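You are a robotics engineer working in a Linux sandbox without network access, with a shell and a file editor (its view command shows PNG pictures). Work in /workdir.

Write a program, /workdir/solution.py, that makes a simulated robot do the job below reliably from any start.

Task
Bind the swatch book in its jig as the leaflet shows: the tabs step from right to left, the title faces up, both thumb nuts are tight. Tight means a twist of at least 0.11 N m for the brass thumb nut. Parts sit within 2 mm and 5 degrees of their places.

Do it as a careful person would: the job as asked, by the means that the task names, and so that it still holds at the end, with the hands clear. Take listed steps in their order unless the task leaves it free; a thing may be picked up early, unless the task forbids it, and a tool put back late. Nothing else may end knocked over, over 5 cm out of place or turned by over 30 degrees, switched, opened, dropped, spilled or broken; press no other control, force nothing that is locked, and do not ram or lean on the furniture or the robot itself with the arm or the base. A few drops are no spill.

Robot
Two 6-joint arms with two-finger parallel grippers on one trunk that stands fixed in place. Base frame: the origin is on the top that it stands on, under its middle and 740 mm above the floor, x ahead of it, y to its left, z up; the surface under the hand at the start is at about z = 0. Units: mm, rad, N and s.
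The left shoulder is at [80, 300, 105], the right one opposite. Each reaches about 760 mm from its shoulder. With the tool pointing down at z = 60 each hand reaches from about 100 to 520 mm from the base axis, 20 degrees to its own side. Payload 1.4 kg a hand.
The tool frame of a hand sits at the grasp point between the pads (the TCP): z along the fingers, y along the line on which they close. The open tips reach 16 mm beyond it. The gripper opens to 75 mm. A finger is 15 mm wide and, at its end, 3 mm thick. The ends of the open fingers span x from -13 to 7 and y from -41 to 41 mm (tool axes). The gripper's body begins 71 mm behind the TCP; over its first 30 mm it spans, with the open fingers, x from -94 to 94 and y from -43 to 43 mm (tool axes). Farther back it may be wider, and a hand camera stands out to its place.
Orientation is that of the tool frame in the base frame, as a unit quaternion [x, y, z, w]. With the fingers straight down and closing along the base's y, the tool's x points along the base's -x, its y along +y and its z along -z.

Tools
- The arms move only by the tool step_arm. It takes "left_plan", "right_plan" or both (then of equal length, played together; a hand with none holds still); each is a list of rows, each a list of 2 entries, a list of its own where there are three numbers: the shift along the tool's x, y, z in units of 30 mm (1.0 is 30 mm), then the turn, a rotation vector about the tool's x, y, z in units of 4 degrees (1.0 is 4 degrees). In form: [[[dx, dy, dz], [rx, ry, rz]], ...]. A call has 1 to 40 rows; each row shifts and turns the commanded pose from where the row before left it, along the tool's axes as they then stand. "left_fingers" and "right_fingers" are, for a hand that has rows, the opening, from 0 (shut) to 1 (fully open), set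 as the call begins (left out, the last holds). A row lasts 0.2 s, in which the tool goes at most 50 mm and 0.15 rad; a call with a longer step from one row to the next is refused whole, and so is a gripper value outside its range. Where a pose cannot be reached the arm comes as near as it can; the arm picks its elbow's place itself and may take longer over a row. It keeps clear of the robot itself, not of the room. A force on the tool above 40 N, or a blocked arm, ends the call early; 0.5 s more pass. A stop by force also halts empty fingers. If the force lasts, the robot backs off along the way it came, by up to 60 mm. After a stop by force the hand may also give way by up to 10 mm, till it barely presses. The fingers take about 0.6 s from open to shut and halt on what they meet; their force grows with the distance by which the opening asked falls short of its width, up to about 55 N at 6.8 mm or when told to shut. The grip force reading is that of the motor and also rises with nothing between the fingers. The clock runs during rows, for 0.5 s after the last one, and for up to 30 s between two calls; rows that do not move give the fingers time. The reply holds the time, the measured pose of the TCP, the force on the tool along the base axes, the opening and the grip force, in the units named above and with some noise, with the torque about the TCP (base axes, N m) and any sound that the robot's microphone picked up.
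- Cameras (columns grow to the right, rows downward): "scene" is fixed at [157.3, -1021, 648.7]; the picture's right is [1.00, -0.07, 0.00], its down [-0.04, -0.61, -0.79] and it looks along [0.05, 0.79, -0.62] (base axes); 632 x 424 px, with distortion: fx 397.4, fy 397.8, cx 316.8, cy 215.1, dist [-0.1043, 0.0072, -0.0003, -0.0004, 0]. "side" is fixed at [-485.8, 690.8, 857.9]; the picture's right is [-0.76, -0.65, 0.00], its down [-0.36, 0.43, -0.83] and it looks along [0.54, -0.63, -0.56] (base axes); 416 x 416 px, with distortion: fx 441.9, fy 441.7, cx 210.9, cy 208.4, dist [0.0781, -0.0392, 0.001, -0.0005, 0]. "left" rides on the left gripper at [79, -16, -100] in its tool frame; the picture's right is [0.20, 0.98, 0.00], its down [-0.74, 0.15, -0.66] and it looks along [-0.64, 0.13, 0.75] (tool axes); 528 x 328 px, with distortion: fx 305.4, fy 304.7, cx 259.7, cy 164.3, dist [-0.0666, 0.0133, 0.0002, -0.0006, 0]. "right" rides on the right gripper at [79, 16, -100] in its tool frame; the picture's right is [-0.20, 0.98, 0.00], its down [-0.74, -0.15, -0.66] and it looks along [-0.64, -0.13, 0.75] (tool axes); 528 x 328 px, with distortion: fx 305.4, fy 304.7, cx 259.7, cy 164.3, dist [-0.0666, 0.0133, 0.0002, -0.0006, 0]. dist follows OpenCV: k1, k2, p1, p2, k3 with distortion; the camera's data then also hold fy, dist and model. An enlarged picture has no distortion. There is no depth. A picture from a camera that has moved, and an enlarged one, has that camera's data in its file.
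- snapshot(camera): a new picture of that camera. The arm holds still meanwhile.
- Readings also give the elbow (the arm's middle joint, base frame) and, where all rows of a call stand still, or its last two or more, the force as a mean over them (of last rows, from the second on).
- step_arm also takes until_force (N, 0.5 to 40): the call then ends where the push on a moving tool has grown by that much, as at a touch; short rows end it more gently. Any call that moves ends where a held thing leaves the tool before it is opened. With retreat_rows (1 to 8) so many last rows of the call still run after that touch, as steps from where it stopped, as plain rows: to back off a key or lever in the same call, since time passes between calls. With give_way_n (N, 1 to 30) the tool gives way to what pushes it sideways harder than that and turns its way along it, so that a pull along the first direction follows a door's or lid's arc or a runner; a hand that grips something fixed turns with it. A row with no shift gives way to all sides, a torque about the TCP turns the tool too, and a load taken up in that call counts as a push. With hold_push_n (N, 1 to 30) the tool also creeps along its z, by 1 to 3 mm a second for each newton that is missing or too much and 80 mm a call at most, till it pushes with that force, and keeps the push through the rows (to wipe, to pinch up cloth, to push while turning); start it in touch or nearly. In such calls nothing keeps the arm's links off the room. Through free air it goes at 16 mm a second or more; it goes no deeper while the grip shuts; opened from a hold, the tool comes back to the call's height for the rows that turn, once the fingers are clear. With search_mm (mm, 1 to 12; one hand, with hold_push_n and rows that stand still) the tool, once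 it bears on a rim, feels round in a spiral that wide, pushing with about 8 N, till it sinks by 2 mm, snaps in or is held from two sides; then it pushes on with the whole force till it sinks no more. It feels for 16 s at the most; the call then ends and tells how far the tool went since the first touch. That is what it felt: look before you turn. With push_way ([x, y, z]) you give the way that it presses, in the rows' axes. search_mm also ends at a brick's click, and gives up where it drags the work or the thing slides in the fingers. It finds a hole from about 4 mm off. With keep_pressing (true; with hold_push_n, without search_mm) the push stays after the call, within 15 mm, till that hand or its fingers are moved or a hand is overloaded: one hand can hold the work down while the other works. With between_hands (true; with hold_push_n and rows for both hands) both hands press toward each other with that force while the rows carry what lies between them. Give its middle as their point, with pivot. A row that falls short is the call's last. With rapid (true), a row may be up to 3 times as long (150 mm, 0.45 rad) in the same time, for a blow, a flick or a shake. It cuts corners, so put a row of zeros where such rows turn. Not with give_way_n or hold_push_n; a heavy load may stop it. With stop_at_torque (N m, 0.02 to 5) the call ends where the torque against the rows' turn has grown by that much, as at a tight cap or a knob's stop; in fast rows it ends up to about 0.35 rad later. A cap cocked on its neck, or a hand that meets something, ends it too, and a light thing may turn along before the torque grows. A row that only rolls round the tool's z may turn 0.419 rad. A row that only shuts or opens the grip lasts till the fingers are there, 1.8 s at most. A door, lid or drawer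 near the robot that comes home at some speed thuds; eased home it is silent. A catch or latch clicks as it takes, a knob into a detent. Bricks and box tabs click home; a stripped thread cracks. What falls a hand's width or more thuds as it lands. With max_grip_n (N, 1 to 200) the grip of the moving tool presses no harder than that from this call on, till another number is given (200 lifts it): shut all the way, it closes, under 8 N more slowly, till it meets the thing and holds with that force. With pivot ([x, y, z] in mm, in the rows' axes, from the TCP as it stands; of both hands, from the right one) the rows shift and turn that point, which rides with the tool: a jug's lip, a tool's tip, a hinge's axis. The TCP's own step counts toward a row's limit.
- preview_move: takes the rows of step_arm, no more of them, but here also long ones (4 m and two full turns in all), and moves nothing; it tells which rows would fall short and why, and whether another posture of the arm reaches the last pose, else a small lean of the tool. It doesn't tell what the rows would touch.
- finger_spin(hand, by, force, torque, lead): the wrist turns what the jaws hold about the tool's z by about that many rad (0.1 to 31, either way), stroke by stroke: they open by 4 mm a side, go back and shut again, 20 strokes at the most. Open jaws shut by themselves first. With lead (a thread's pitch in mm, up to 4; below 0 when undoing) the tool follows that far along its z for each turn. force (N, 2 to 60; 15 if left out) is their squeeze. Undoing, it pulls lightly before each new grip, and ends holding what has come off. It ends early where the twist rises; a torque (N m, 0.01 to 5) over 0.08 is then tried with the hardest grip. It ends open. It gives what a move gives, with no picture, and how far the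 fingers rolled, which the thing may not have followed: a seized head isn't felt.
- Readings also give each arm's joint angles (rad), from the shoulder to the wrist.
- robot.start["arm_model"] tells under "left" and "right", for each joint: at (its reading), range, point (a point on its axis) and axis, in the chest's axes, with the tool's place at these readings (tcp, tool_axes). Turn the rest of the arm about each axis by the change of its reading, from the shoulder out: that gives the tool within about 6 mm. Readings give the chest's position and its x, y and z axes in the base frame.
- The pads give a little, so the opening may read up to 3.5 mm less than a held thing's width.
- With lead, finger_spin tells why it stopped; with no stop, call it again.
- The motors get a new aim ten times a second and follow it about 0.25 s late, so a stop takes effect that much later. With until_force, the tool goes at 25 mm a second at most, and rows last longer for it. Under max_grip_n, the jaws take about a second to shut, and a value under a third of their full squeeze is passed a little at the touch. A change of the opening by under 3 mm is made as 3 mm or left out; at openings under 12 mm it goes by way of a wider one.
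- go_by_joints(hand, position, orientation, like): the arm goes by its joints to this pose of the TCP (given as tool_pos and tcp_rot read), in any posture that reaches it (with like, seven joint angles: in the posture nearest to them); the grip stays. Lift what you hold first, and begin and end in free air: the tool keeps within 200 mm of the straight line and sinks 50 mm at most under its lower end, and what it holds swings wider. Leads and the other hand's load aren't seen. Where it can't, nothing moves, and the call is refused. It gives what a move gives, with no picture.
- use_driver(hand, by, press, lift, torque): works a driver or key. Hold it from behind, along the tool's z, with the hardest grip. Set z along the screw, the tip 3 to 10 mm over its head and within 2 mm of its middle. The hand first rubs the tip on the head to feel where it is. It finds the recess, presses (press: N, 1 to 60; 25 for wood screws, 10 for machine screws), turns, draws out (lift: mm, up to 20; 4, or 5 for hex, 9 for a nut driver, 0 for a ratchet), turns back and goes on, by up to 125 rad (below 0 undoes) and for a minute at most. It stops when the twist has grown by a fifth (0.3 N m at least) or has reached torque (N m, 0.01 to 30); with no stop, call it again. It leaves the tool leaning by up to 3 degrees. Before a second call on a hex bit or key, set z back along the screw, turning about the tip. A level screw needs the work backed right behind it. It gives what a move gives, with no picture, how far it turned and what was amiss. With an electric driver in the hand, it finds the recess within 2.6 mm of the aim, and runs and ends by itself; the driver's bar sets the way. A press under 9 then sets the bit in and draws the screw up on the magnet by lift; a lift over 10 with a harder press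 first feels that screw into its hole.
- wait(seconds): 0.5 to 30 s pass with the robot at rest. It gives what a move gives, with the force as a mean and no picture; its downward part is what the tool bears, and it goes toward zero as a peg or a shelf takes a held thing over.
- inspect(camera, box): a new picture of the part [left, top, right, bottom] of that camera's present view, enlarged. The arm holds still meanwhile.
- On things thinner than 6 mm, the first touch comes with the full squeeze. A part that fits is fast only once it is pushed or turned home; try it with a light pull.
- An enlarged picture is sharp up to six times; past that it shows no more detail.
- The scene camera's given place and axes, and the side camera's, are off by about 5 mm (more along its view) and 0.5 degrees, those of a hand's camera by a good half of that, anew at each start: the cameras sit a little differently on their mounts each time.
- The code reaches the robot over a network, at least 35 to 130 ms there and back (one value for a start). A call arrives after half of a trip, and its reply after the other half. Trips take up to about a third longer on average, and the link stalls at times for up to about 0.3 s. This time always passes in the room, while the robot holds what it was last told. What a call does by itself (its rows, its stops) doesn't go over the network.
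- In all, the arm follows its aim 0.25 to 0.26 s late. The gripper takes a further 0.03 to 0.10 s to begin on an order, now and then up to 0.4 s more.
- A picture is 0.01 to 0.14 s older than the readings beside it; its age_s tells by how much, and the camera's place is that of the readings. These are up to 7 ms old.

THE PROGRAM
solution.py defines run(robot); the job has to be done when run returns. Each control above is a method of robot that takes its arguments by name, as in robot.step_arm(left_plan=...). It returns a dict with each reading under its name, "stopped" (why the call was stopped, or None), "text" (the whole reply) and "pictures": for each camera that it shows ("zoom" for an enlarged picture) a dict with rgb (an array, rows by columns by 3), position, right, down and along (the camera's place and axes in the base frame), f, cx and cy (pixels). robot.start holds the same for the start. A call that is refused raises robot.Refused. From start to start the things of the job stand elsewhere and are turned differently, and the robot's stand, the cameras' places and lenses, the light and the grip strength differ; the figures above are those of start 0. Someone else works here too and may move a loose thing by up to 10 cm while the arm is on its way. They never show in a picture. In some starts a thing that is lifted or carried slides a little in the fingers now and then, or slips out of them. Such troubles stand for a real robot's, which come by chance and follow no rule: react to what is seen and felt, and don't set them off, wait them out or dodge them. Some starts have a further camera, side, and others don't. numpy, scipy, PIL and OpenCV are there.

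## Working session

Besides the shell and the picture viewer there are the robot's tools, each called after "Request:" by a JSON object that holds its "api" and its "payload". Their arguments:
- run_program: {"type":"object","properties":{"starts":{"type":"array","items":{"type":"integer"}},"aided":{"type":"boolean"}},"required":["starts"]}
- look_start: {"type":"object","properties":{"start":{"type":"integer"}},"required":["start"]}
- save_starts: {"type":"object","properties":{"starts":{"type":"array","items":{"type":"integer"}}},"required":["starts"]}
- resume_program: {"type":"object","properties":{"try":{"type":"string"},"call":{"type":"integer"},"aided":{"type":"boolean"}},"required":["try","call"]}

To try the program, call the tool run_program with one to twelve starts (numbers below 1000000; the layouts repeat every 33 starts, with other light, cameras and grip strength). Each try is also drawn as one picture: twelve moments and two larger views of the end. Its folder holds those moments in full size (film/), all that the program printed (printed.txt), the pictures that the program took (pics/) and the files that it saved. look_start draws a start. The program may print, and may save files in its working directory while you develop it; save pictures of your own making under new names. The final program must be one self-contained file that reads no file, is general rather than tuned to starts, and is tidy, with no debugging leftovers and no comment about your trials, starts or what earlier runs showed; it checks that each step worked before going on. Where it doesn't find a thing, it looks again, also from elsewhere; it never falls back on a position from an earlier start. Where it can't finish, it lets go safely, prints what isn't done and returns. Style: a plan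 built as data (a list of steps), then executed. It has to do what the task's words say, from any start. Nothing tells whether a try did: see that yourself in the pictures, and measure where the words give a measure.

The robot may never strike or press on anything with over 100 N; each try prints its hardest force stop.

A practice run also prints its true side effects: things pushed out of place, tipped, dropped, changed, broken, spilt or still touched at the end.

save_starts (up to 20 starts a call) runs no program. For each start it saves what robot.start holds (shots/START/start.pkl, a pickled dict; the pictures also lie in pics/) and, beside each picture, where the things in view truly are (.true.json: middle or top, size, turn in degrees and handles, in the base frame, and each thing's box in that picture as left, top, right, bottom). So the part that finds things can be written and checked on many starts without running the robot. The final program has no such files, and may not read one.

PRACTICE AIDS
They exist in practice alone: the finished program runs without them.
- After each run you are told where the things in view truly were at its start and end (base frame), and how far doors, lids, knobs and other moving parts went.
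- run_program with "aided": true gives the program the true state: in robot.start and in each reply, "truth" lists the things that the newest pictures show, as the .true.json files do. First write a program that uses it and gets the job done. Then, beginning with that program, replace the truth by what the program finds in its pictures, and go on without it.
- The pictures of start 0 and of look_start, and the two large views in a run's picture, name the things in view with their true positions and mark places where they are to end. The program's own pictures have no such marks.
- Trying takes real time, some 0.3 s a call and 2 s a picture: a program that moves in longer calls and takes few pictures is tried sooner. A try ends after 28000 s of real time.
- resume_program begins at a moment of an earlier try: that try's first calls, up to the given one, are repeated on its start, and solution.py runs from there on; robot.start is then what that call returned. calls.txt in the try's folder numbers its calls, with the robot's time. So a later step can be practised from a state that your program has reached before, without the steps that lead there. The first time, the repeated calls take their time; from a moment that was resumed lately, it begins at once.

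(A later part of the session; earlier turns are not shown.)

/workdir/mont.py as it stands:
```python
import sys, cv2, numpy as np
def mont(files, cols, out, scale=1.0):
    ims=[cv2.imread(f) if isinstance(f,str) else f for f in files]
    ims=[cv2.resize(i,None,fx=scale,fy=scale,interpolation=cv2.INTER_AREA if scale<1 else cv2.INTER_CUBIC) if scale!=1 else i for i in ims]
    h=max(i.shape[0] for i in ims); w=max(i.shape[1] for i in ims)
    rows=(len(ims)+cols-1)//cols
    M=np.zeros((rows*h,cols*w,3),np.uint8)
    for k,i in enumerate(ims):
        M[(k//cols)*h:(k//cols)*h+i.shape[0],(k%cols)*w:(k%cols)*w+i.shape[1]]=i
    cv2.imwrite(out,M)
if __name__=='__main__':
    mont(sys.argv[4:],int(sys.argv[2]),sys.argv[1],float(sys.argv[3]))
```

View /workdir/v/m.png

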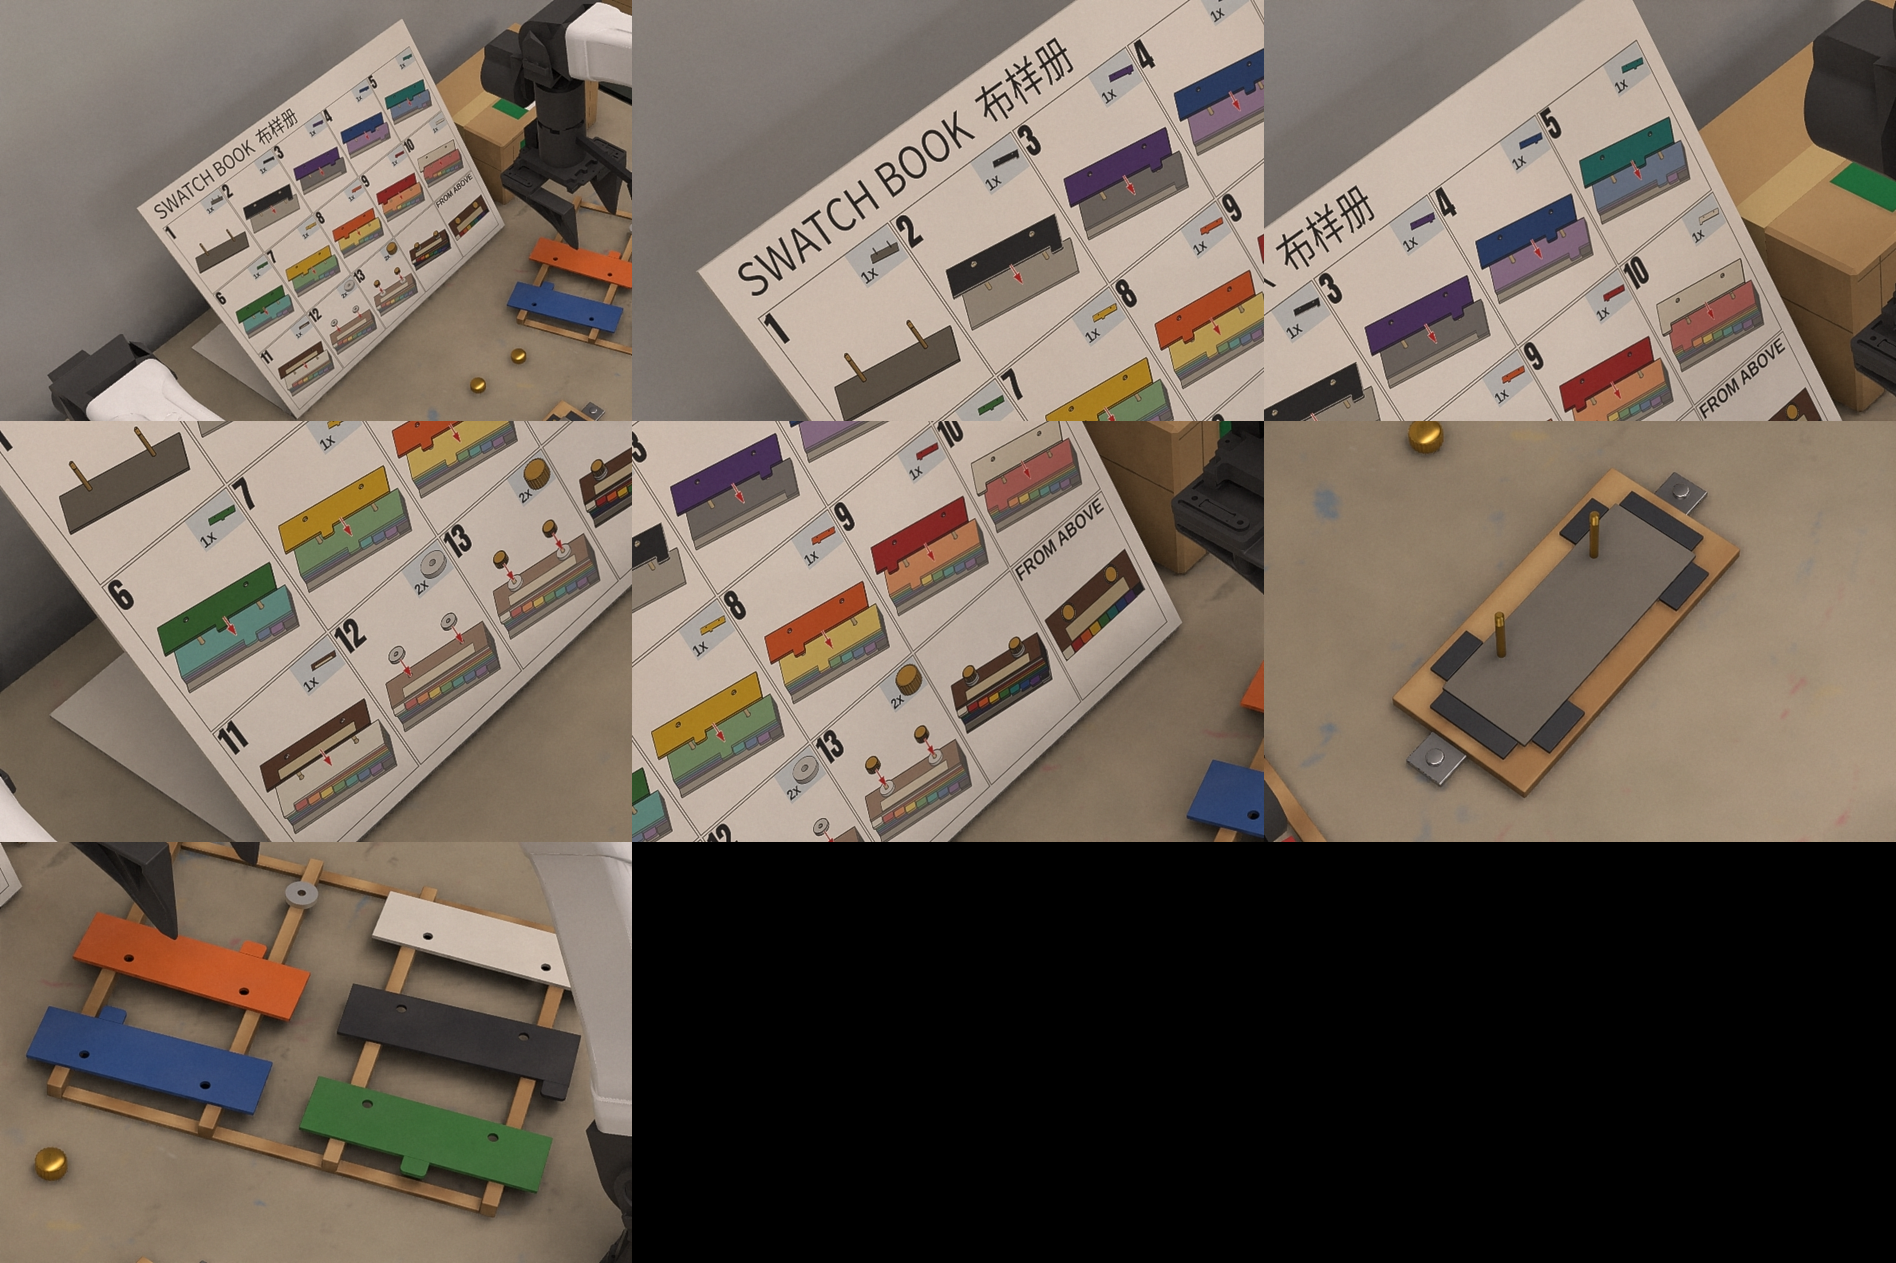

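View /workdir/runs/003_start1/film.png

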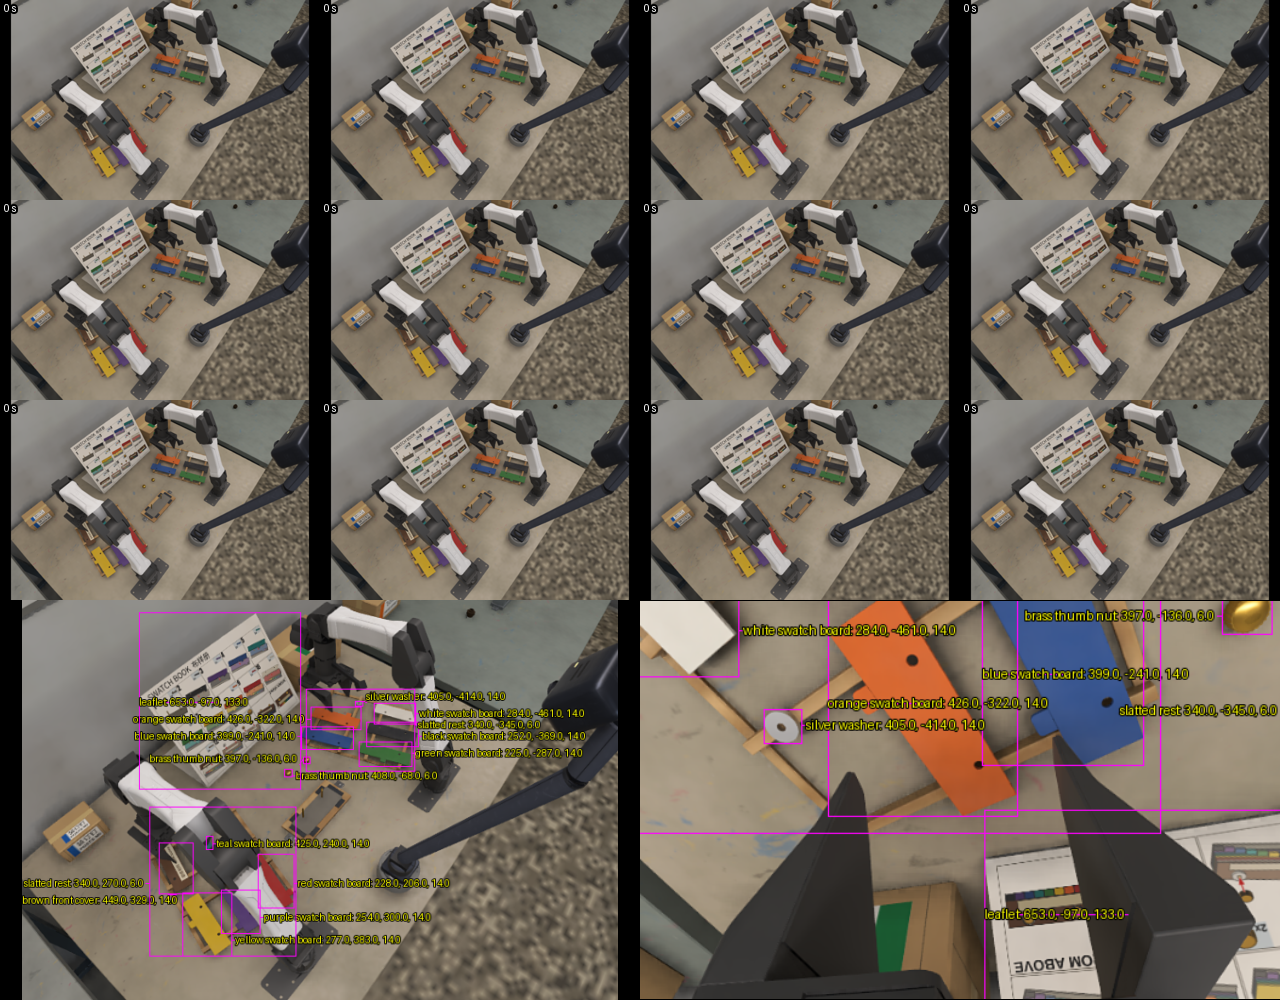

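```bash
cd /workdir; cat > base.py <<'E'
import numpy as np, cv2, time, pickle
from scipy.spatial.transform import Rotation as Rot
np.set_printoptions(precision=2,suppress=True,linewidth=200)
def down(yaw,tilt=0):
    a=np.radians(yaw)
    R=np.array([[np.cos(a),np.sin(a),0],[np.sin(a),-np.cos(a),0],[0,0,-1]]).T
    return R@Rot.from_rotvec([0,-np.radians(tilt),0]).as_matrix()
class Arm:
    def __init__(s,robot,side):
        s.r=robot; s.side=side; s.take(robot.start); s.cp=s.p.copy(); s.cR=s.R.copy()
    def take(s,r):
        s.last=r; s.p=np.array(r[s.side+'_tool_pos']); s.R=Rot.from_quat(r[s.side+'_tcp_rot']).as_matrix()
        s.f=np.array(r[s.side+'_ft_force']); s.gap=r[s.side+'_finger_gap']; s.q=np.array(r[s.side+'_joint angles'])
    def rows(s,p,R,v=40,n=None):
        dp=np.array(p,float)-s.cp; w=Rot.from_matrix(s.cR.T@R).as_rotvec()
        n=n or int(max(1,np.ceil(np.linalg.norm(dp)/v),np.ceil(np.linalg.norm(w)/0.13)))
        out=[]; Rk=s.cR
        for k in range(n):
            out.append([(Rk.T@dp/n/30).tolist(),(np.degrees(w)/n/4).tolist()]); Rk=Rk@Rot.from_rotvec(w/n).as_matrix()
        s.cp=np.array(p,float); s.cR=R
        return out
    def go(s,p,R=None,v=40,n=None,fingers=None,hold=0,**kw):
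        R=s.cR if R is None else R
        rows=s.rows(p,R,v,n)+[[[0,0,0],[0,0,0]]]*hold
        if fingers is not None: kw[s.side+'_fingers']=fingers
        t=time.time()
        r=s.r.step_arm(**{s.side+'_plan':rows},**kw); s.take(r)
        print(s.side,'cmd',s.cp,'err',s.p-s.cp,'rot',np.degrees(Rot.from_matrix(s.R@s.cR.T).as_rotvec()),'f',s.f,'gap',s.gap,'t',r['time_s'],'stop',r['stopped'],'wall %.2f'%(time.time()-t),list(r['pictures']) if 'pictures' in r else None)
        return r
def proj(p,X):
    d=np.array(X,float)-p['position']; x=d@p['right']/(d@p['along']); y=d@p['down']/(d@p['along'])
    k=p.get('dist',[0,0,0,0,0]); r2=x*x+y*y; s=1+k[0]*r2+k[1]*r2*r2
    return np.array([p['cx']+p['f']*x*s,p['cy']+p['f']*y*s])
E
cat > solution.py <<'E'
from base import *
def run(robot):
    A=Arm(robot,'right')
    r=A.go([300,-290,120]); print(r['text']); print(list(r))
    r=A.go([264,-220,90],down(270))
    pics=[]
    def snap(c):
        r=robot.snapshot(camera=c); pics.append(r); return r['pictures'][c]
    def zoom(c,u,w):
        r=robot.inspect(camera=c,box=[int(u[0]-w),int(u[1]-w*.62),int(u[0]+w),int(u[1]+w*.62)]); pics.append(r)
    p=snap('right')
    for c in ('scene','side'):
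        zoom(c,proj(robot.start['pictures'][c],A.p+[0,0,50]),70)
    for k in range(3): A.go(A.cp,hold=1)
    for d in ([1,0,0],[0,1,0],[0,0,1]):
        for sg in (1,-1):
            for k in range(5): A.go(A.cp+sg*np.array(d)*1.0)
    A.go([264,-220,75],down(270))
    p=snap('right')
    for u in ([264,60],[264,110],[264,170],[264,220]): zoom('right',u,70)
    A.go([264,-220,100],down(180))
    p=snap('right')
    A.go([200,-220,60],down(180))
    p=snap('right')
    for y in (-175,-265):
        zoom('right',proj(p,[280,y,35]),60)
    A.go([200,-220,120],down(180),fingers=0,hold=3)
    p=snap('right'); zoom('right',[264,130],60)
    for c in ('scene','side'):
        zoom(c,proj(robot.start['pictures'][c],A.p+[0,0,20]),45)
    pickle.dump(pics,open('e1.pkl','wb'))
E
```

```text
(no output)
```

Request:
{"api": "run_program", "payload": {"starts": [0], "aided": true}}

```text
start 0: the program crashed; ended at 0 s after 0 calls; force stops 0; side effects: none; picture: runs/004_start0/film.png
truly, at the start (base frame, mm): black swatch board middle [169.0, -523.0, 14.0], turned -177.0 degrees; purple swatch board middle [241.0, 141.0, 14.0], turned 169.0 degrees; blue swatch board middle [349.0, -447.0, 14.0], turned 2.0 degrees; teal swatch board middle [415.0, 94.0, 14.0], turned -10.0 degrees; green swatch board middle [169.0, -437.0, 14.0], turned -179.0 degrees; yellow swatch board middle [257.0, 226.0, 14.0], turned 171.0 degrees; orange swatch board middle [350.0, -533.0, 14.0], turned -1.0 degrees; red swatch board middle [221.0, 45.0, 14.0], turned -13.0 degrees; white swatch board middle [171.0, -621.0, 14.0], turned 0.0 degrees; brown front cover middle [433.0, 184.0, 14.0], turned -13.0 degrees; silver washer middle [350.0, 25.0, 14.0], turned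 -101.0 degrees; silver washer middle [301.0, -613.0, 14.0], turned -89.0 degrees; brass thumb nut middle [517.0, -100.0, 6.0], turned -174.0 degrees; brass thumb nut middle [510.0, -355.0, 6.0], turned -109.0 degrees; back cover middle [264.0, -220.0, 30.0], turned -90.0 degrees; slatted rest middle [328.0, 118.0, 6.0], turned -101.0 degrees
truly, at the end (base frame, mm): black swatch board middle [169.0, -523.0, 14.0], turned -177.0 degrees; purple swatch board middle [241.0, 141.0, 14.0], turned 169.0 degrees; blue swatch board middle [349.0, -447.0, 14.0], turned 2.0 degrees; teal swatch board middle [415.0, 94.0, 14.0], turned -10.0 degrees; green swatch board middle [169.0, -437.0, 14.0], turned -179.0 degrees; yellow swatch board middle [257.0, 226.0, 14.0], turned 171.0 degrees; orange swatch board middle [350.0, -533.0, 14.0], turned -1.0 degrees; red swatch board middle [221.0, 45.0, 14.0], turned -13.0 degrees; white swatch board middle [171.0, -621.0, 14.0], turned 0.0 degrees; brown front cover middle [433.0, 184.0, 14.0], turned -13.0 degrees; silver washer middle [350.0, 25.0, 14.0], turned -101.0 degrees; silver washer middle [301.0, -613.0, 14.0], turned -89.0 degrees; brass thumb nut middle [517.0, -100.0, 6.0], turned -174.0 degrees; brass thumb nut middle [510.0, -355.0, 6.0], turned -109.0 degrees; back cover middle [264.0, -220.0, 30.0], turned -90.0 degrees; slatted rest middle [328.0, 118.0, 6.0], turned -101.0 degrees
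Traceback (most recent call last):
  File "solution.py", line 1, in <module>
    from base import *
ModuleNotFoundError: No module named 'base'
```

```bash
cd /workdir; tail -n +2 solution.py > e1.py; cat base.py e1.py > solution.py
```

```text
(no output)
```

Request:
{"api": "run_program", "payload": {"starts": [0], "aided": true}}

```text
start 0: the program ran to its end; ended at 40 s after 55 calls; force stops 0; side effects: none; picture: runs/005_start0/film.png
truly, at the start (base frame, mm): black swatch board middle [169.0, -523.0, 14.0], turned -177.0 degrees; purple swatch board middle [241.0, 141.0, 14.0], turned 169.0 degrees; blue swatch board middle [349.0, -447.0, 14.0], turned 2.0 degrees; teal swatch board middle [415.0, 94.0, 14.0], turned -10.0 degrees; green swatch board middle [169.0, -437.0, 14.0], turned -179.0 degrees; yellow swatch board middle [257.0, 226.0, 14.0], turned 171.0 degrees; orange swatch board middle [350.0, -533.0, 14.0], turned -1.0 degrees; red swatch board middle [221.0, 45.0, 14.0], turned -13.0 degrees; white swatch board middle [171.0, -621.0, 14.0], turned 0.0 degrees; brown front cover middle [433.0, 184.0, 14.0], turned -13.0 degrees; silver washer middle [350.0, 25.0, 14.0], turned -101.0 degrees; silver washer middle [301.0, -613.0, 14.0], turned -89.0 degrees; brass thumb nut middle [517.0, -100.0, 6.0], turned -174.0 degrees; brass thumb nut middle [510.0, -355.0, 6.0], turned -109.0 degrees; back cover middle [264.0, -220.0, 30.0], turned -90.0 degrees; slatted rest middle [328.0, 118.0, 6.0], turned -101.0 degrees
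truly, at the end (base frame, mm): black swatch board middle [169.0, -523.0, 14.0], turned -177.0 degrees; purple swatch board middle [241.0, 141.0, 14.0], turned 169.0 degrees; blue swatch board middle [349.0, -447.0, 14.0], turned 2.0 degrees; teal swatch board middle [415.0, 94.0, 14.0], turned -10.0 degrees; green swatch board middle [169.0, -437.0, 14.0], turned -179.0 degrees; yellow swatch board middle [257.0, 226.0, 14.0], turned 171.0 degrees; orange swatch board middle [350.0, -533.0, 14.0], turned -1.0 degrees; red swatch board middle [221.0, 45.0, 14.0], turned -13.0 degrees; white swatch board middle [171.0, -621.0, 14.0], turned 0.0 degrees; brown front cover middle [433.0, 184.0, 14.0], turned -13.0 degrees; silver washer middle [350.0, 25.0, 14.0], turned -101.0 degrees; silver washer middle [301.0, -613.0, 14.0], turned -89.0 degrees; brass thumb nut middle [517.0, -100.0, 6.0], turned -174.0 degrees; brass thumb nut middle [510.0, -355.0, 6.0], turned -109.0 degrees; back cover middle [264.0, -220.0, 30.0], turned -90.0 degrees; slatted rest middle [328.0, 118.0, 6.0], turned -101.0 degrees
 None wall 0.55 []
right cmd [ 264. -216.   90.] err [-2.4 -0.6 -0.7] rot [-0.16  1.62  0.16] f [2.7 0.8 1.8] gap 75.2 t 20.7 stop None wall 0.53 []
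right cmd [ 264. -217.   90.] err [-2.4  0.3 -0.7] rot [-0.16  1.62  0.16] f [2.9 0.5 1.8] gap 75.2 t 21.5 stop None wall 0.53 []
right cmd [ 264. -218.   90.] err [-2.2  0.9 -0.7] rot [-0.16  1.62  0.16] f [3.  1.3 1.1] gap 75.2 t 22.3 stop None wall 0.52 []
right cmd [ 264. -219.   90.] err [-1.7  1.1 -0.7] rot [-0.16  1.62  0.  ] f [4.  2.4 1.9] gap 75.2 t 23.1 stop None wall 0.86 []
right cmd [ 264. -220.   90.] err [-1.7  2.  -0.7] rot [-0.16  1.62  0.  ] f [3.1 3.  1.6] gap 75.2 t 23.9 stop None wall 0.52 []
right cmd [ 264. -220.   91.] err [-1.7  2.  -1.6] rot [-0.16  1.62  0.  ] f [3.1 2.9 2.1] gap 75.2 t 24.7 stop None wall 0.50 []
right cmd [ 264. -220.   92.] err [-1.7  2.  -2.6] rot [-0.16  1.62  0.  ] f [ 2.9  3.  -0.3] gap 75.2 t 25.5 stop None wall 0.50 []
right cmd [ 264. -220.   93.] err [-1.7  1.9 -3.6] rot [-0.16  1.62  0.  ] f [2.8 2.4 0.6] gap 75.2 t 26.3 stop None wall 0.48 []
right cmd [ 264. -220.   94.] err [-1.7  1.9 -4.5] rot [-0.16  1.62  0.  ] f [ 2.6  1.8 -0.2] gap 75.2 t 27.1 stop None wall 0.52 []
right cmd [ 264. -220.   95.] err [-1.8  1.8 -5.4] rot [-0.16  1.62  0.  ] f [ 2.   2.3 -1. ] gap 75.2 t 27.9 stop None wall 0.50 []
right cmd [ 264. -220.   94.] err [-1.7  1.9 -4.4] rot [-0.16  1.62  0.  ] f [1.8 2.4 0.7] gap 75.2 t 28.7 stop None wall 0.82 []
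right cmd [ 264. -220.   93.] err [-1.7  1.9 -3.4] rot [-0.16  1.62  0.  ] f [2.6 3.5 0.8] gap 75.2 t 29.5 stop None wall 0.48 []
right cmd [ 264. -220.   92.] err [-1.8  2.1 -2.4] rot [-0.16  1.62  0.  ] f [2.5 2.3 0.2] gap 75.2 t 30.3 stop None wall 0.52 []
right cmd [ 264. -220.   91.] err [-1.7  2.  -1.5] rot [-0.16  1.62  0.  ] f [2.5 2.8 1.5] gap 75.2 t 31.1 stop None wall 0.48 []
right cmd [ 264. -220.   90.] err [-1.7  2.  -0.5] rot [-0.16  1.62  0.  ] f [3.2 2.1 0.6] gap 75.2 t 31.9 stop None wall 0.50 []
right cmd [ 264. -220.   75.] err [-5.4  0.3  1.5] rot [-0.24  1.86  0.  ] f [3.3 2.9 1.8] gap 75.2 t 32.7 stop None wall 0.50 []
right cmd [ 264. -220.  100.] err [-1.6  2.4 -5.6] rot [ 0.57 -0.23  2.75] f [-2.9  0.1 -4.3] gap 75.2 t 36.4 stop None wall 2.12 []
right cmd [ 200. -220.   60.] err [-5.3 -1.8  1.5] rot [-0.57  2.75  1.37] f [2.9 0.3 1.4] gap 75.2 t 37.5 stop None wall 0.68 []
right cmd [ 200. -220.  120.] err [ 0.7  1.3 -9.8] rot [0.34 0.8  0.46] f [ 0.5 -1.  -2.8] gap 0.0 t 39.4 stop None wall 1.10 []
```

```bash
cd /workdir; cat runs/005_start0/printed.txt | cut -c1-220; ls; python3 mont.py v/m.png 3 1 $(ls runs/005_start0/pics/*.png | tail -n +5); cat runs/005_start0/calls.txt | head -5 | cut -c1-300
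```

```text
right cmd [ 300. -290.  120.] err [-4.5 -3.9  0. ] rot [0.01 2.18 0.13] f [ 4.2 -0.4  1.6] gap 75.2 t 1.2 stop None wall 0.90 []
time_s: 1.2
left_tool_pos: [398.3, 292.8, 115.4]
left_tcp_rot: [-0.005, 1.0, -0.009, -0.001]
left_ft_force: [0.3, -0.2, 0.2]
left_wrist_torque: [0.02, -0.01, -0.01]
left_finger_gap: 75.2
left_grasp_force: 0.0
left_joint angles: [0.01, 0.433, 0.0, 1.335, 1.375, 1.553, 0.019]
left_elbow: [191.1, 299.1, 344.9]
right_tool_pos: [295.5, -293.9, 120.0]
right_tcp_rot: [0.004, 1.0, 0.008, -0.022]
right_ft_force: [4.2, -0.4, 1.6]
right_wrist_torque: [0.01, 0.1, 0.01]
right_finger_gap: 75.2
right_grasp_force: 0.1
right_joint angles: [0.012, 0.068, 0.0, 1.784, 1.332, 1.555, 0.019]
right_elbow: [98.0, -299.0, 368.1]
right joints allow a turn about the tool's z of: [2.094, -2.094]
chest position: [-0.0, 0.0, 105.0]
chest axes: [[1.0, 0.0, 0.0], [0.0, 1.0, 0.0], [0.0, 0.0, 1.0]]
['stopped', 'text', 'time_s', 'left_tool_pos', 'left_tcp_rot', 'left_ft_force', 'left_wrist_torque', 'left_finger_gap', 'left_grasp_force', 'left_joint angles', 'left_elbow', 'right_tool_pos', 'right_tcp_rot', 'right_ft_
right cmd [ 264. -220.   90.] err [-3.1  0.3 -1. ] rot [-0.32  1.94 -1.94] f [4.7 1.1 2. ] gap 75.2 t 4.5 stop None wall 2.11 []
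right cmd [ 264. -220.   90.] err [-2.   0.4 -1. ] rot [-0.32  1.78 -1.22] f [5.  2.4 1.1] gap 75.2 t 5.8 stop None wall 0.63 []
right cmd [ 264. -220.   90.] err [-2.   0.4 -1. ] rot [-0.32  1.78 -1.22] f [5.2 1.2 1.1] gap 75.2 t 6.8 stop None wall 0.99 []
right cmd [ 264. -220.   90.] err [-2.   0.4 -1. ] rot [-0.32  1.78 -1.22] f [4.6 2.2 3.1] gap 75.2 t 7.8 stop None wall 0.64 []
right cmd [ 265. -220.   90.] err [-2.8  0.5 -1. ] rot [-0.16  1.78 -1.13] f [4.2 2.4 1.5] gap 75.2 t 8.6 stop None wall 0.49 []
right cmd [ 266. -220.   90.] err [-3.5  0.5 -1. ] rot [-0.24  1.7  -0.97] f [4.3 2.8 1.3] gap 75.2 t 9.4 stop None wall 0.48 []
right cmd [ 267. -220.   90.] err [-4.5  0.4 -1. ] rot [-0.24  1.7  -0.97] f [1.6 1.5 1.3] gap 75.2 t 10.2 stop None wall 0.57 []
right cmd [ 268. -220.   90.] err [-5.3  0.2 -1. ] rot [-0.24  1.7  -0.81] f [2.  1.1 0.9] gap 75.2 t 11.0 stop None wall 0.47 []
right cmd [ 269. -220.   90.] err [-6.  -0.1 -1.1] rot [-0.24  1.7  -0.65] f [1.7 0.9 0.7] gap 75.2 t 11.8 stop None wall 0.92 []
right cmd [ 268. -220.   90.] err [-5.  -0.1 -1.1] rot [-0.24  1.7  -0.65] f [1.5 0.8 1.4] gap 75.2 t 12.6 stop None wall 0.50 []
right cmd [ 267. -220.   90.] err [-4.1  0.2 -1. ] rot [-0.24  1.7  -0.65] f [2.1 2.3 0.2] gap 75.2 t 13.4 stop None wall 0.58 []
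right cmd [ 266. -220.   90.] err [-3.3  0.6 -1. ] rot [-0.24  1.7  -0.49] f [2.6 2.3 1.6] gap 75.2 t 14.2 stop None wall 0.53 []
right cmd [ 265. -220.   90.] err [-2.3  0.6 -1. ] rot [-0.24  1.7  -0.49] f [3.6 2.  1.3] gap 75.2 t 15.1 stop None wall 0.52 []
right cmd [ 264. -220.   90.] err [-1.4  0.7 -0.9] rot [-0.24  1.7  -0.49] f [5.4 1.3 2. ] gap 75.2 t 15.8 stop None wall 0.48 []
right cmd [ 264. -219.   90.] err [-1.4 -0.3 -0.6] rot [-0.08  1.54 -0.49] f [3.9 0.9 3.5] gap 75.2 t 16.7 stop None wall 0.52 []
right cmd [ 264. -218.   90.] err [-1.4 -1.2 -0.6] rot [-0.08  1.54 -0.49] f [4.6 1.  1.5] gap 75.2 t 17.5 stop None wall 0.83 []
right cmd [ 264. -217.   90.] err [-1.9 -1.1 -0.8] rot [-0.08  1.54 -0.16] f [3.8 0.7 1.6] gap 75.2 t 18.3 stop None wall 0.52 []
right cmd [ 264. -216.   90.] err [-2.2 -1.4 -0.5] rot [-0.16  1.62  0.  ] f [3.  0.4 1. ] gap 75.2 t 19.1 stop None wall 0.47 []
right cmd [ 264. -215.   90.] err [-2.5 -1.6 -0.7] rot [-0.16  1.62  0.16] f [ 1.8 -0.2  1.5] gap 75.2 t 19.9 stop None wall 0.55 []
right cmd [ 264. -216.   90.] err [-2.4 -0.6 -0.7] rot [-0.16  1.62  0.16] f [2.7 0.8 1.8] gap 75.2 t 20.7 stop None wall 0.53 []
right cmd [ 264. -217.   90.] err [-2.4  0.3 -0.7] rot [-0.16  1.62  0.16] f [2.9 0.5 1.8] gap 75.2 t 21.5 stop None wall 0.53 []
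right cmd [ 264. -218.   90.] err [-2.2  0.9 -0.7] rot [-0.16  1.62  0.16] f [3.  1.3 1.1] gap 75.2 t 22.3 stop None wall 0.52 []
right cmd [ 264. -219.   90.] err [-1.7  1.1 -0.7] rot [-0.16  1.62  0.  ] f [4.  2.4 1.9] gap 75.2 t 23.1 stop None wall 0.86 []
right cmd [ 264. -220.   90.] err [-1.7  2.  -0.7] rot [-0.16  1.62  0.  ] f [3.1 3.  1.6] gap 75.2 t 23.9 stop None wall 0.52 []
right cmd [ 264. -220.   91.] err [-1.7  2.  -1.6] rot [-0.16  1.62  0.  ] f [3.1 2.9 2.1] gap 75.2 t 24.7 stop None wall 0.50 []
right cmd [ 264. -220.   92.] err [-1.7  2.  -2.6] rot [-0.16  1.62  0.  ] f [ 2.9  3.  -0.3] gap 75.2 t 25.5 stop None wall 0.50 []
right cmd [ 264. -220.   93.] err [-1.7  1.9 -3.6] rot [-0.16  1.62  0.  ] f [2.8 2.4 0.6] gap 75.2 t 26.3 stop None wall 0.48 []
right cmd [ 264. -220.   94.] err [-1.7  1.9 -4.5] rot [-0.16  1.62  0.  ] f [ 2.6  1.8 -0.2] gap 75.2 t 27.1 stop None wall 0.52 []
right cmd [ 264. -220.   95.] err [-1.8  1.8 -5.4] rot [-0.16  1.62  0.  ] f [ 2.   2.3 -1. ] gap 75.2 t 27.9 stop None wall 0.50 []
right cmd [ 264. -220.   94.] err [-1.7  1.9 -4.4] rot [-0.16  1.62  0.  ] f [1.8 2.4 0.7] gap 75.2 t 28.7 stop None wall 0.82 []
right cmd [ 264. -220.   93.] err [-1.7  1.9 -3.4] rot [-0.16  1.62  0.  ] f [2.6 3.5 0.8] gap 75.2 t 29.5 stop None wall 0.48 []
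right cmd [ 264. -220.   92.] err [-1.8  2.1 -2.4] rot [-0.16  1.62  0.  ] f [2.5 2.3 0.2] gap 75.2 t 30.3 stop None wall 0.52 []
right cmd [ 264. -220.   91.] err [-1.7  2.  -1.5] rot [-0.16  1.62  0.  ] f [2.5 2.8 1.5] gap 75.2 t 31.1 stop None wall 0.48 []
right cmd [ 264. -220.   90.] err [-1.7  2.  -0.5] rot [-0.16  1.62  0.  ] f [3.2 2.1 0.6] gap 75.2 t 31.9 stop None wall 0.50 []
right cmd [ 264. -220.   75.] err [-5.4  0.3  1.5] rot [-0.24  1.86  0.  ] f [3.3 2.9 1.8] gap 75.2 t 32.7 stop None wall 0.50 []
right cmd [ 264. -220.  100.] err [-1.6  2.4 -5.6] rot [ 0.57 -0.23  2.75] f [-2.9  0.1 -4.3] gap 75.2 t 36.4 stop None wall 2.12 []
right cmd [ 200. -220.   60.] err [-5.3 -1.8  1.5] rot [-0.57  2.75  1.37] f [2.9 0.3 1.4] gap 75.2 t 37.5 stop None wall 0.68 []
right cmd [ 200. -220.  120.] err [ 0.7  1.3 -9.8] rot [0.34 0.8  0.46] f [ 0.5 -1.  -2.8] gap 0.0 t 39.4 stop None wall 1.10 []
base.py
e1.py
lay.py
mont.py
pics
runs
shots
solution.py
start0
v
1 1.2 s step_arm
2 4.5 s step_arm
3 4.6 s snapshot
4 4.7 s inspect
5 4.8 s inspect
```

View /workdir/v/m.png

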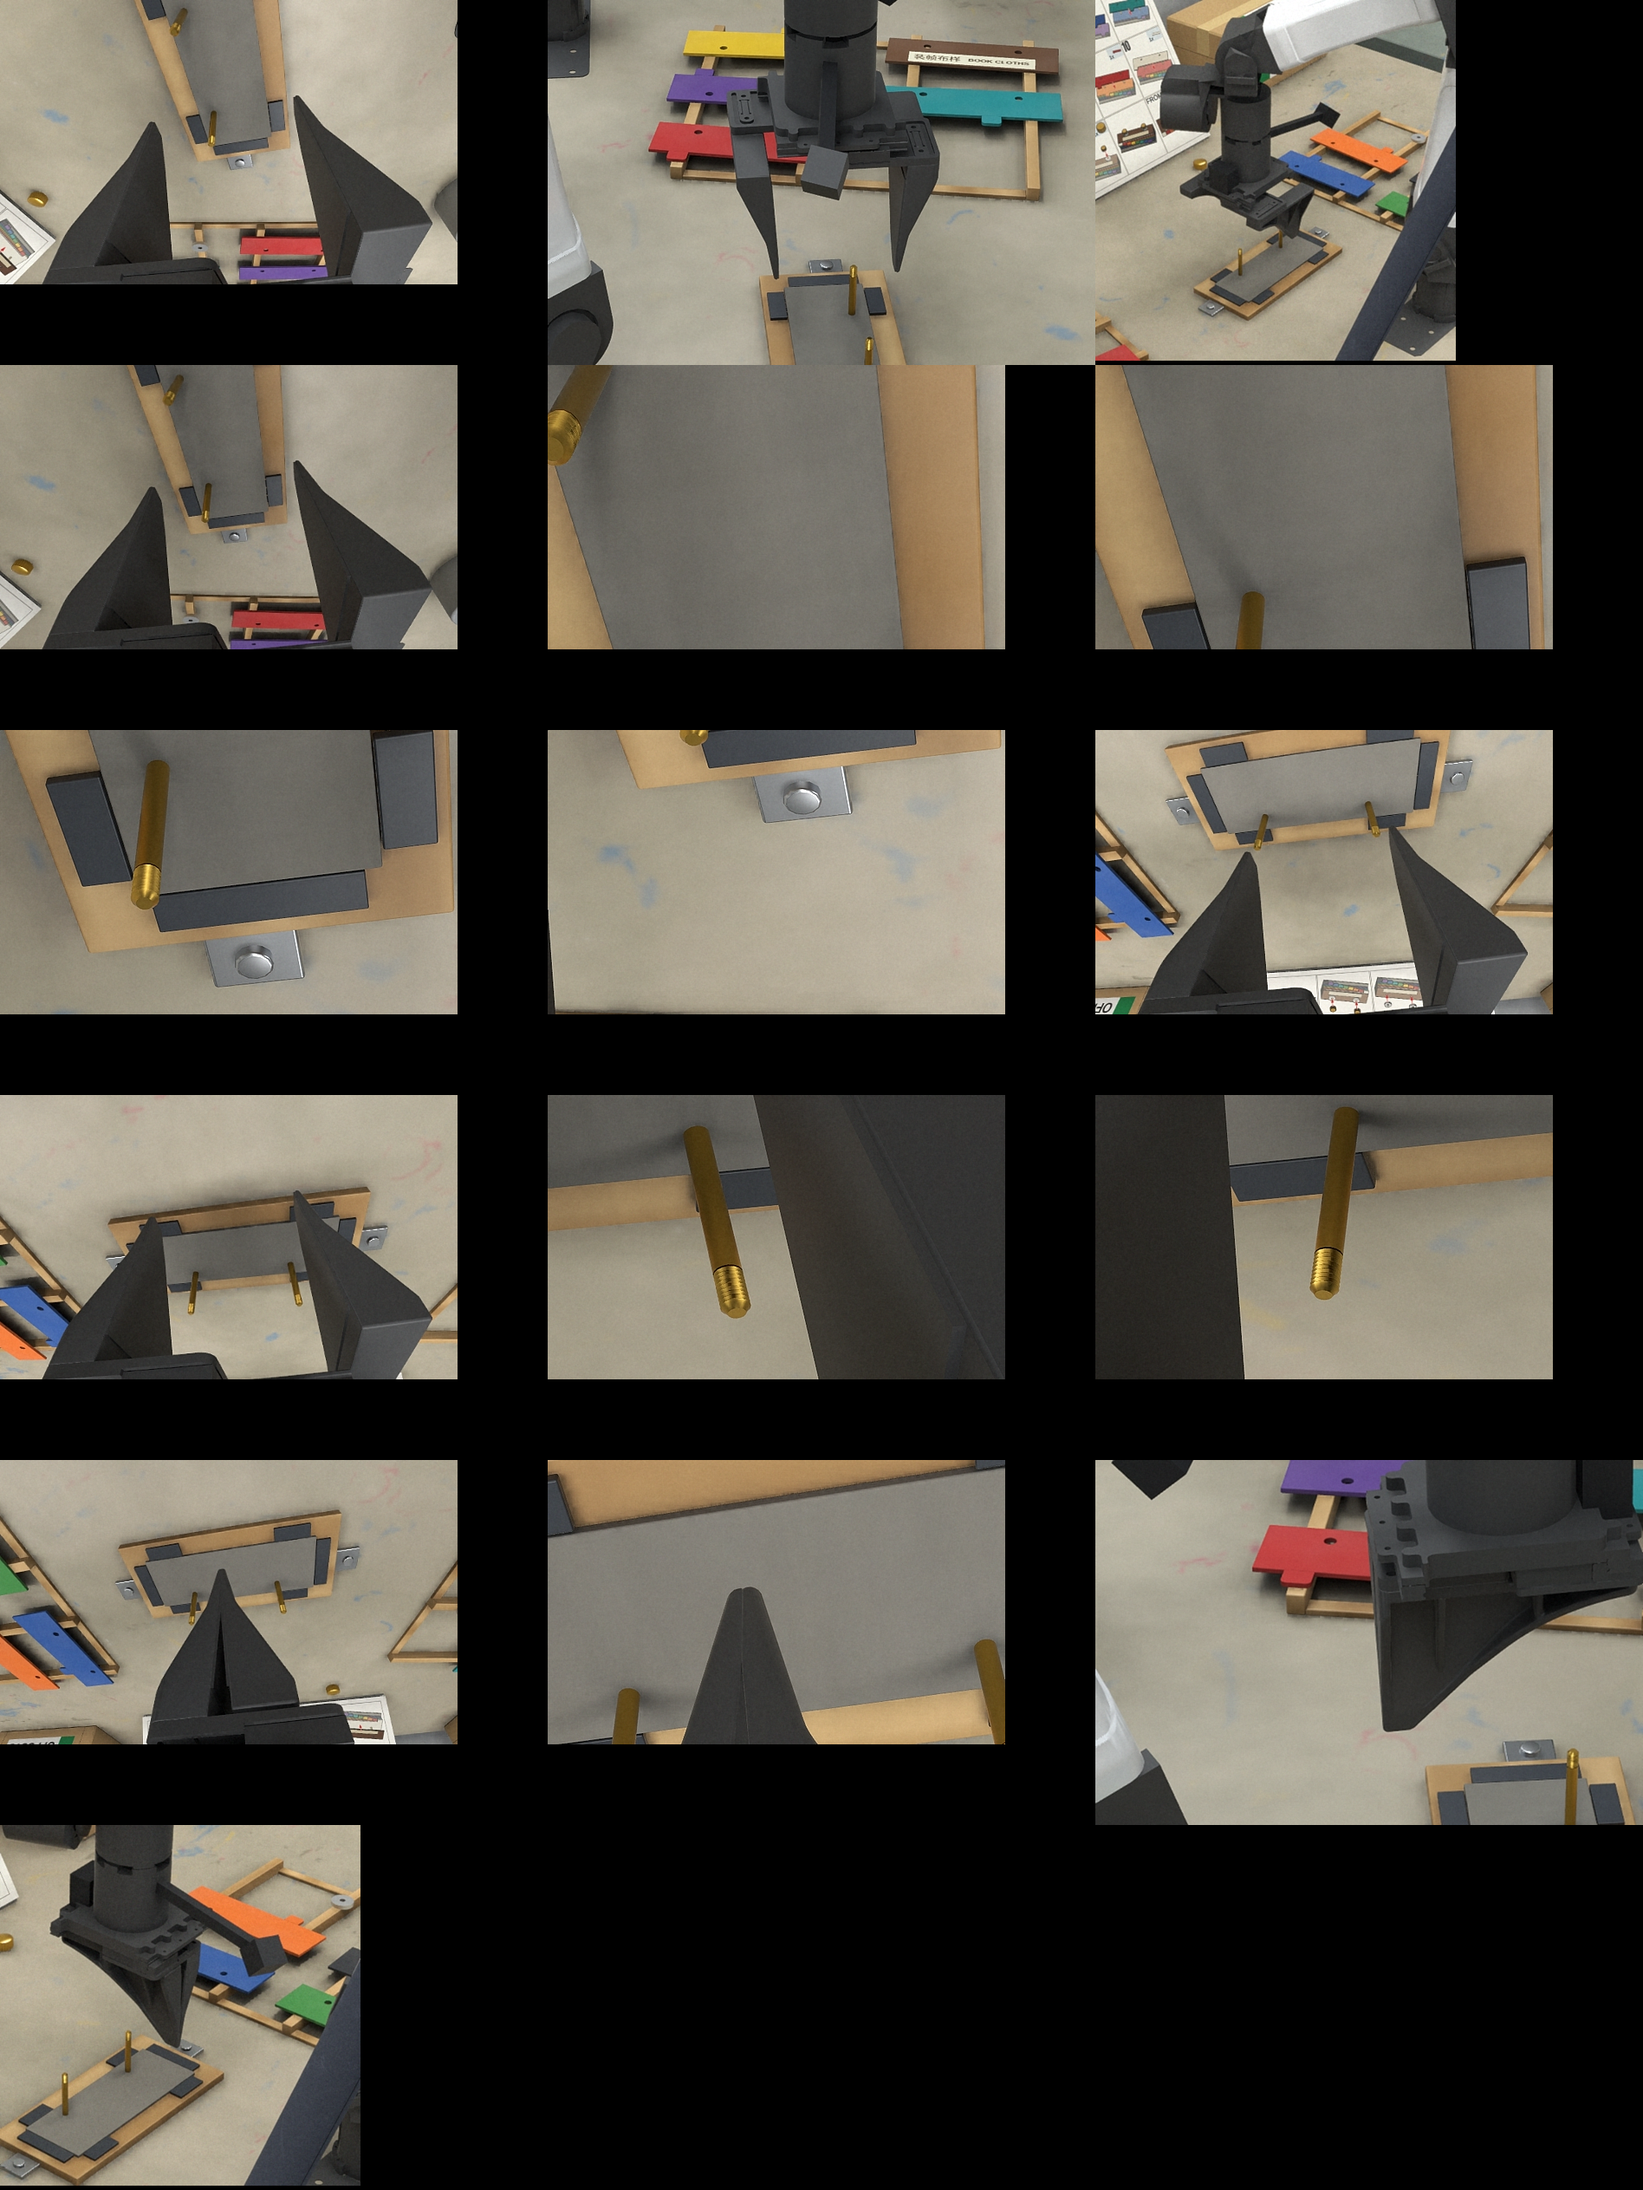

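```bash
cd /workdir; cat >> base.py <<'E'
J6=[0,1,3,4,5,6]
def rodr(w):
    return cv2.Rodrigues(np.asarray(w,float).reshape(3,1))[0]
def rlog(R):
    return Rot.from_matrix(R).as_rotvec()
class Kin:
    def __init__(s,start,side):
        m=start['arm_model'][side]; c=np.array(start['chest position']); C=np.array(start['chest axes']).T
        s.q0=np.array(m['at'])[J6]; s.rng=np.array(m['range'])[J6]
        s.pt=np.array(m['point'])[J6]@C.T+c; s.ax=np.array(m['axis'])[J6]@C.T; s.ax/=np.linalg.norm(s.ax,axis=1)[:,None]
        s.p0=C@np.array(m['tcp'])+c; s.R0=Rot.from_matrix(C@np.array(m['tool_axes']).T).as_matrix()
    def fk(s,q,jac=False):
        R=np.eye(3); t=np.zeros(3); ax=[]; pt=[]
        for i in range(6):
            ax.append(R@s.ax[i]); pt.append(R@s.pt[i]+t)
            Ri=rodr(s.ax[i]*(q[i]-s.q0[i])); t=t+R@(s.pt[i]-Ri@s.pt[i]); R=R@Ri
        p=R@s.p0+t; R=R@s.R0
        if not jac: return p,R
        ax=np.array(ax); return p,R,np.vstack([np.cross(ax,p-np.array(pt)).T,ax.T])
    def ik(s,p,R,q):
        q=np.array(q,float)
        for it in range(60):
            pp,RR,J=s.fk(q,True); e=np.r_[p-pp,200*rlog(R@RR.T)]; J[3:]*=200
            if np.linalg.norm(e)<1e-3: break
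            d=np.linalg.solve(J.T@J+np.eye(6)*4,J.T@e); d*=min(1,0.4/np.abs(d).max()); q+=d
        return q,np.linalg.norm(e)
E
cat > e2.py <<'E'
def run(robot):
    A=Arm(robot,'right'); K=Kin(robot.start,'right'); log=[]
    A.go([264,-220,110],down(270))
    qc,_=K.ik(A.cp,A.cR,A.q[J6])
    def goq(q,n=1,hold=0):
        p,R=K.fk(q); rows=A.rows(p,R,n=n)+[[[0,0,0],[0,0,0]]]*hold
        r=robot.step_arm(right_plan=rows); A.take(r)
        pf,Rf=K.fk(A.q[J6])
        log.append((q.copy(),A.q[J6].copy(),A.p.copy(),A.R.copy(),A.f.copy()))
        print(np.round((q-qc)*1000).astype(int),np.round((A.q[J6]-qc)*1000).astype(int),np.round((A.q[J6]-q)*1000).astype(int),A.p,A.p-pf,A.f)
    goq(qc)
    amp=np.array([.03,.03,.03,.07,.07,.07])
    seq=list(np.arange(1,9))+list(np.arange(7,-9,-1))+list(np.arange(-7,9))
    for k in seq: goq(qc+amp*k/8)
    print('small')
    for k in range(10): goq(qc+amp*(1+(k+1)/40))
    print('big steps')
    for k in (-1,1,-1,1,-.7,.7,-.7,.7):
        goq(qc+amp*k); goq(qc+amp*k)
    print('slow big steps')
    for k in (-1,1,-1,1):
        goq(qc+amp*k,n=5); goq(qc+amp*k)
    pickle.dump(log,open('e2.pkl','wb'))
E
cat base.py e2.py > solution.py
```

```text
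(no output)
```

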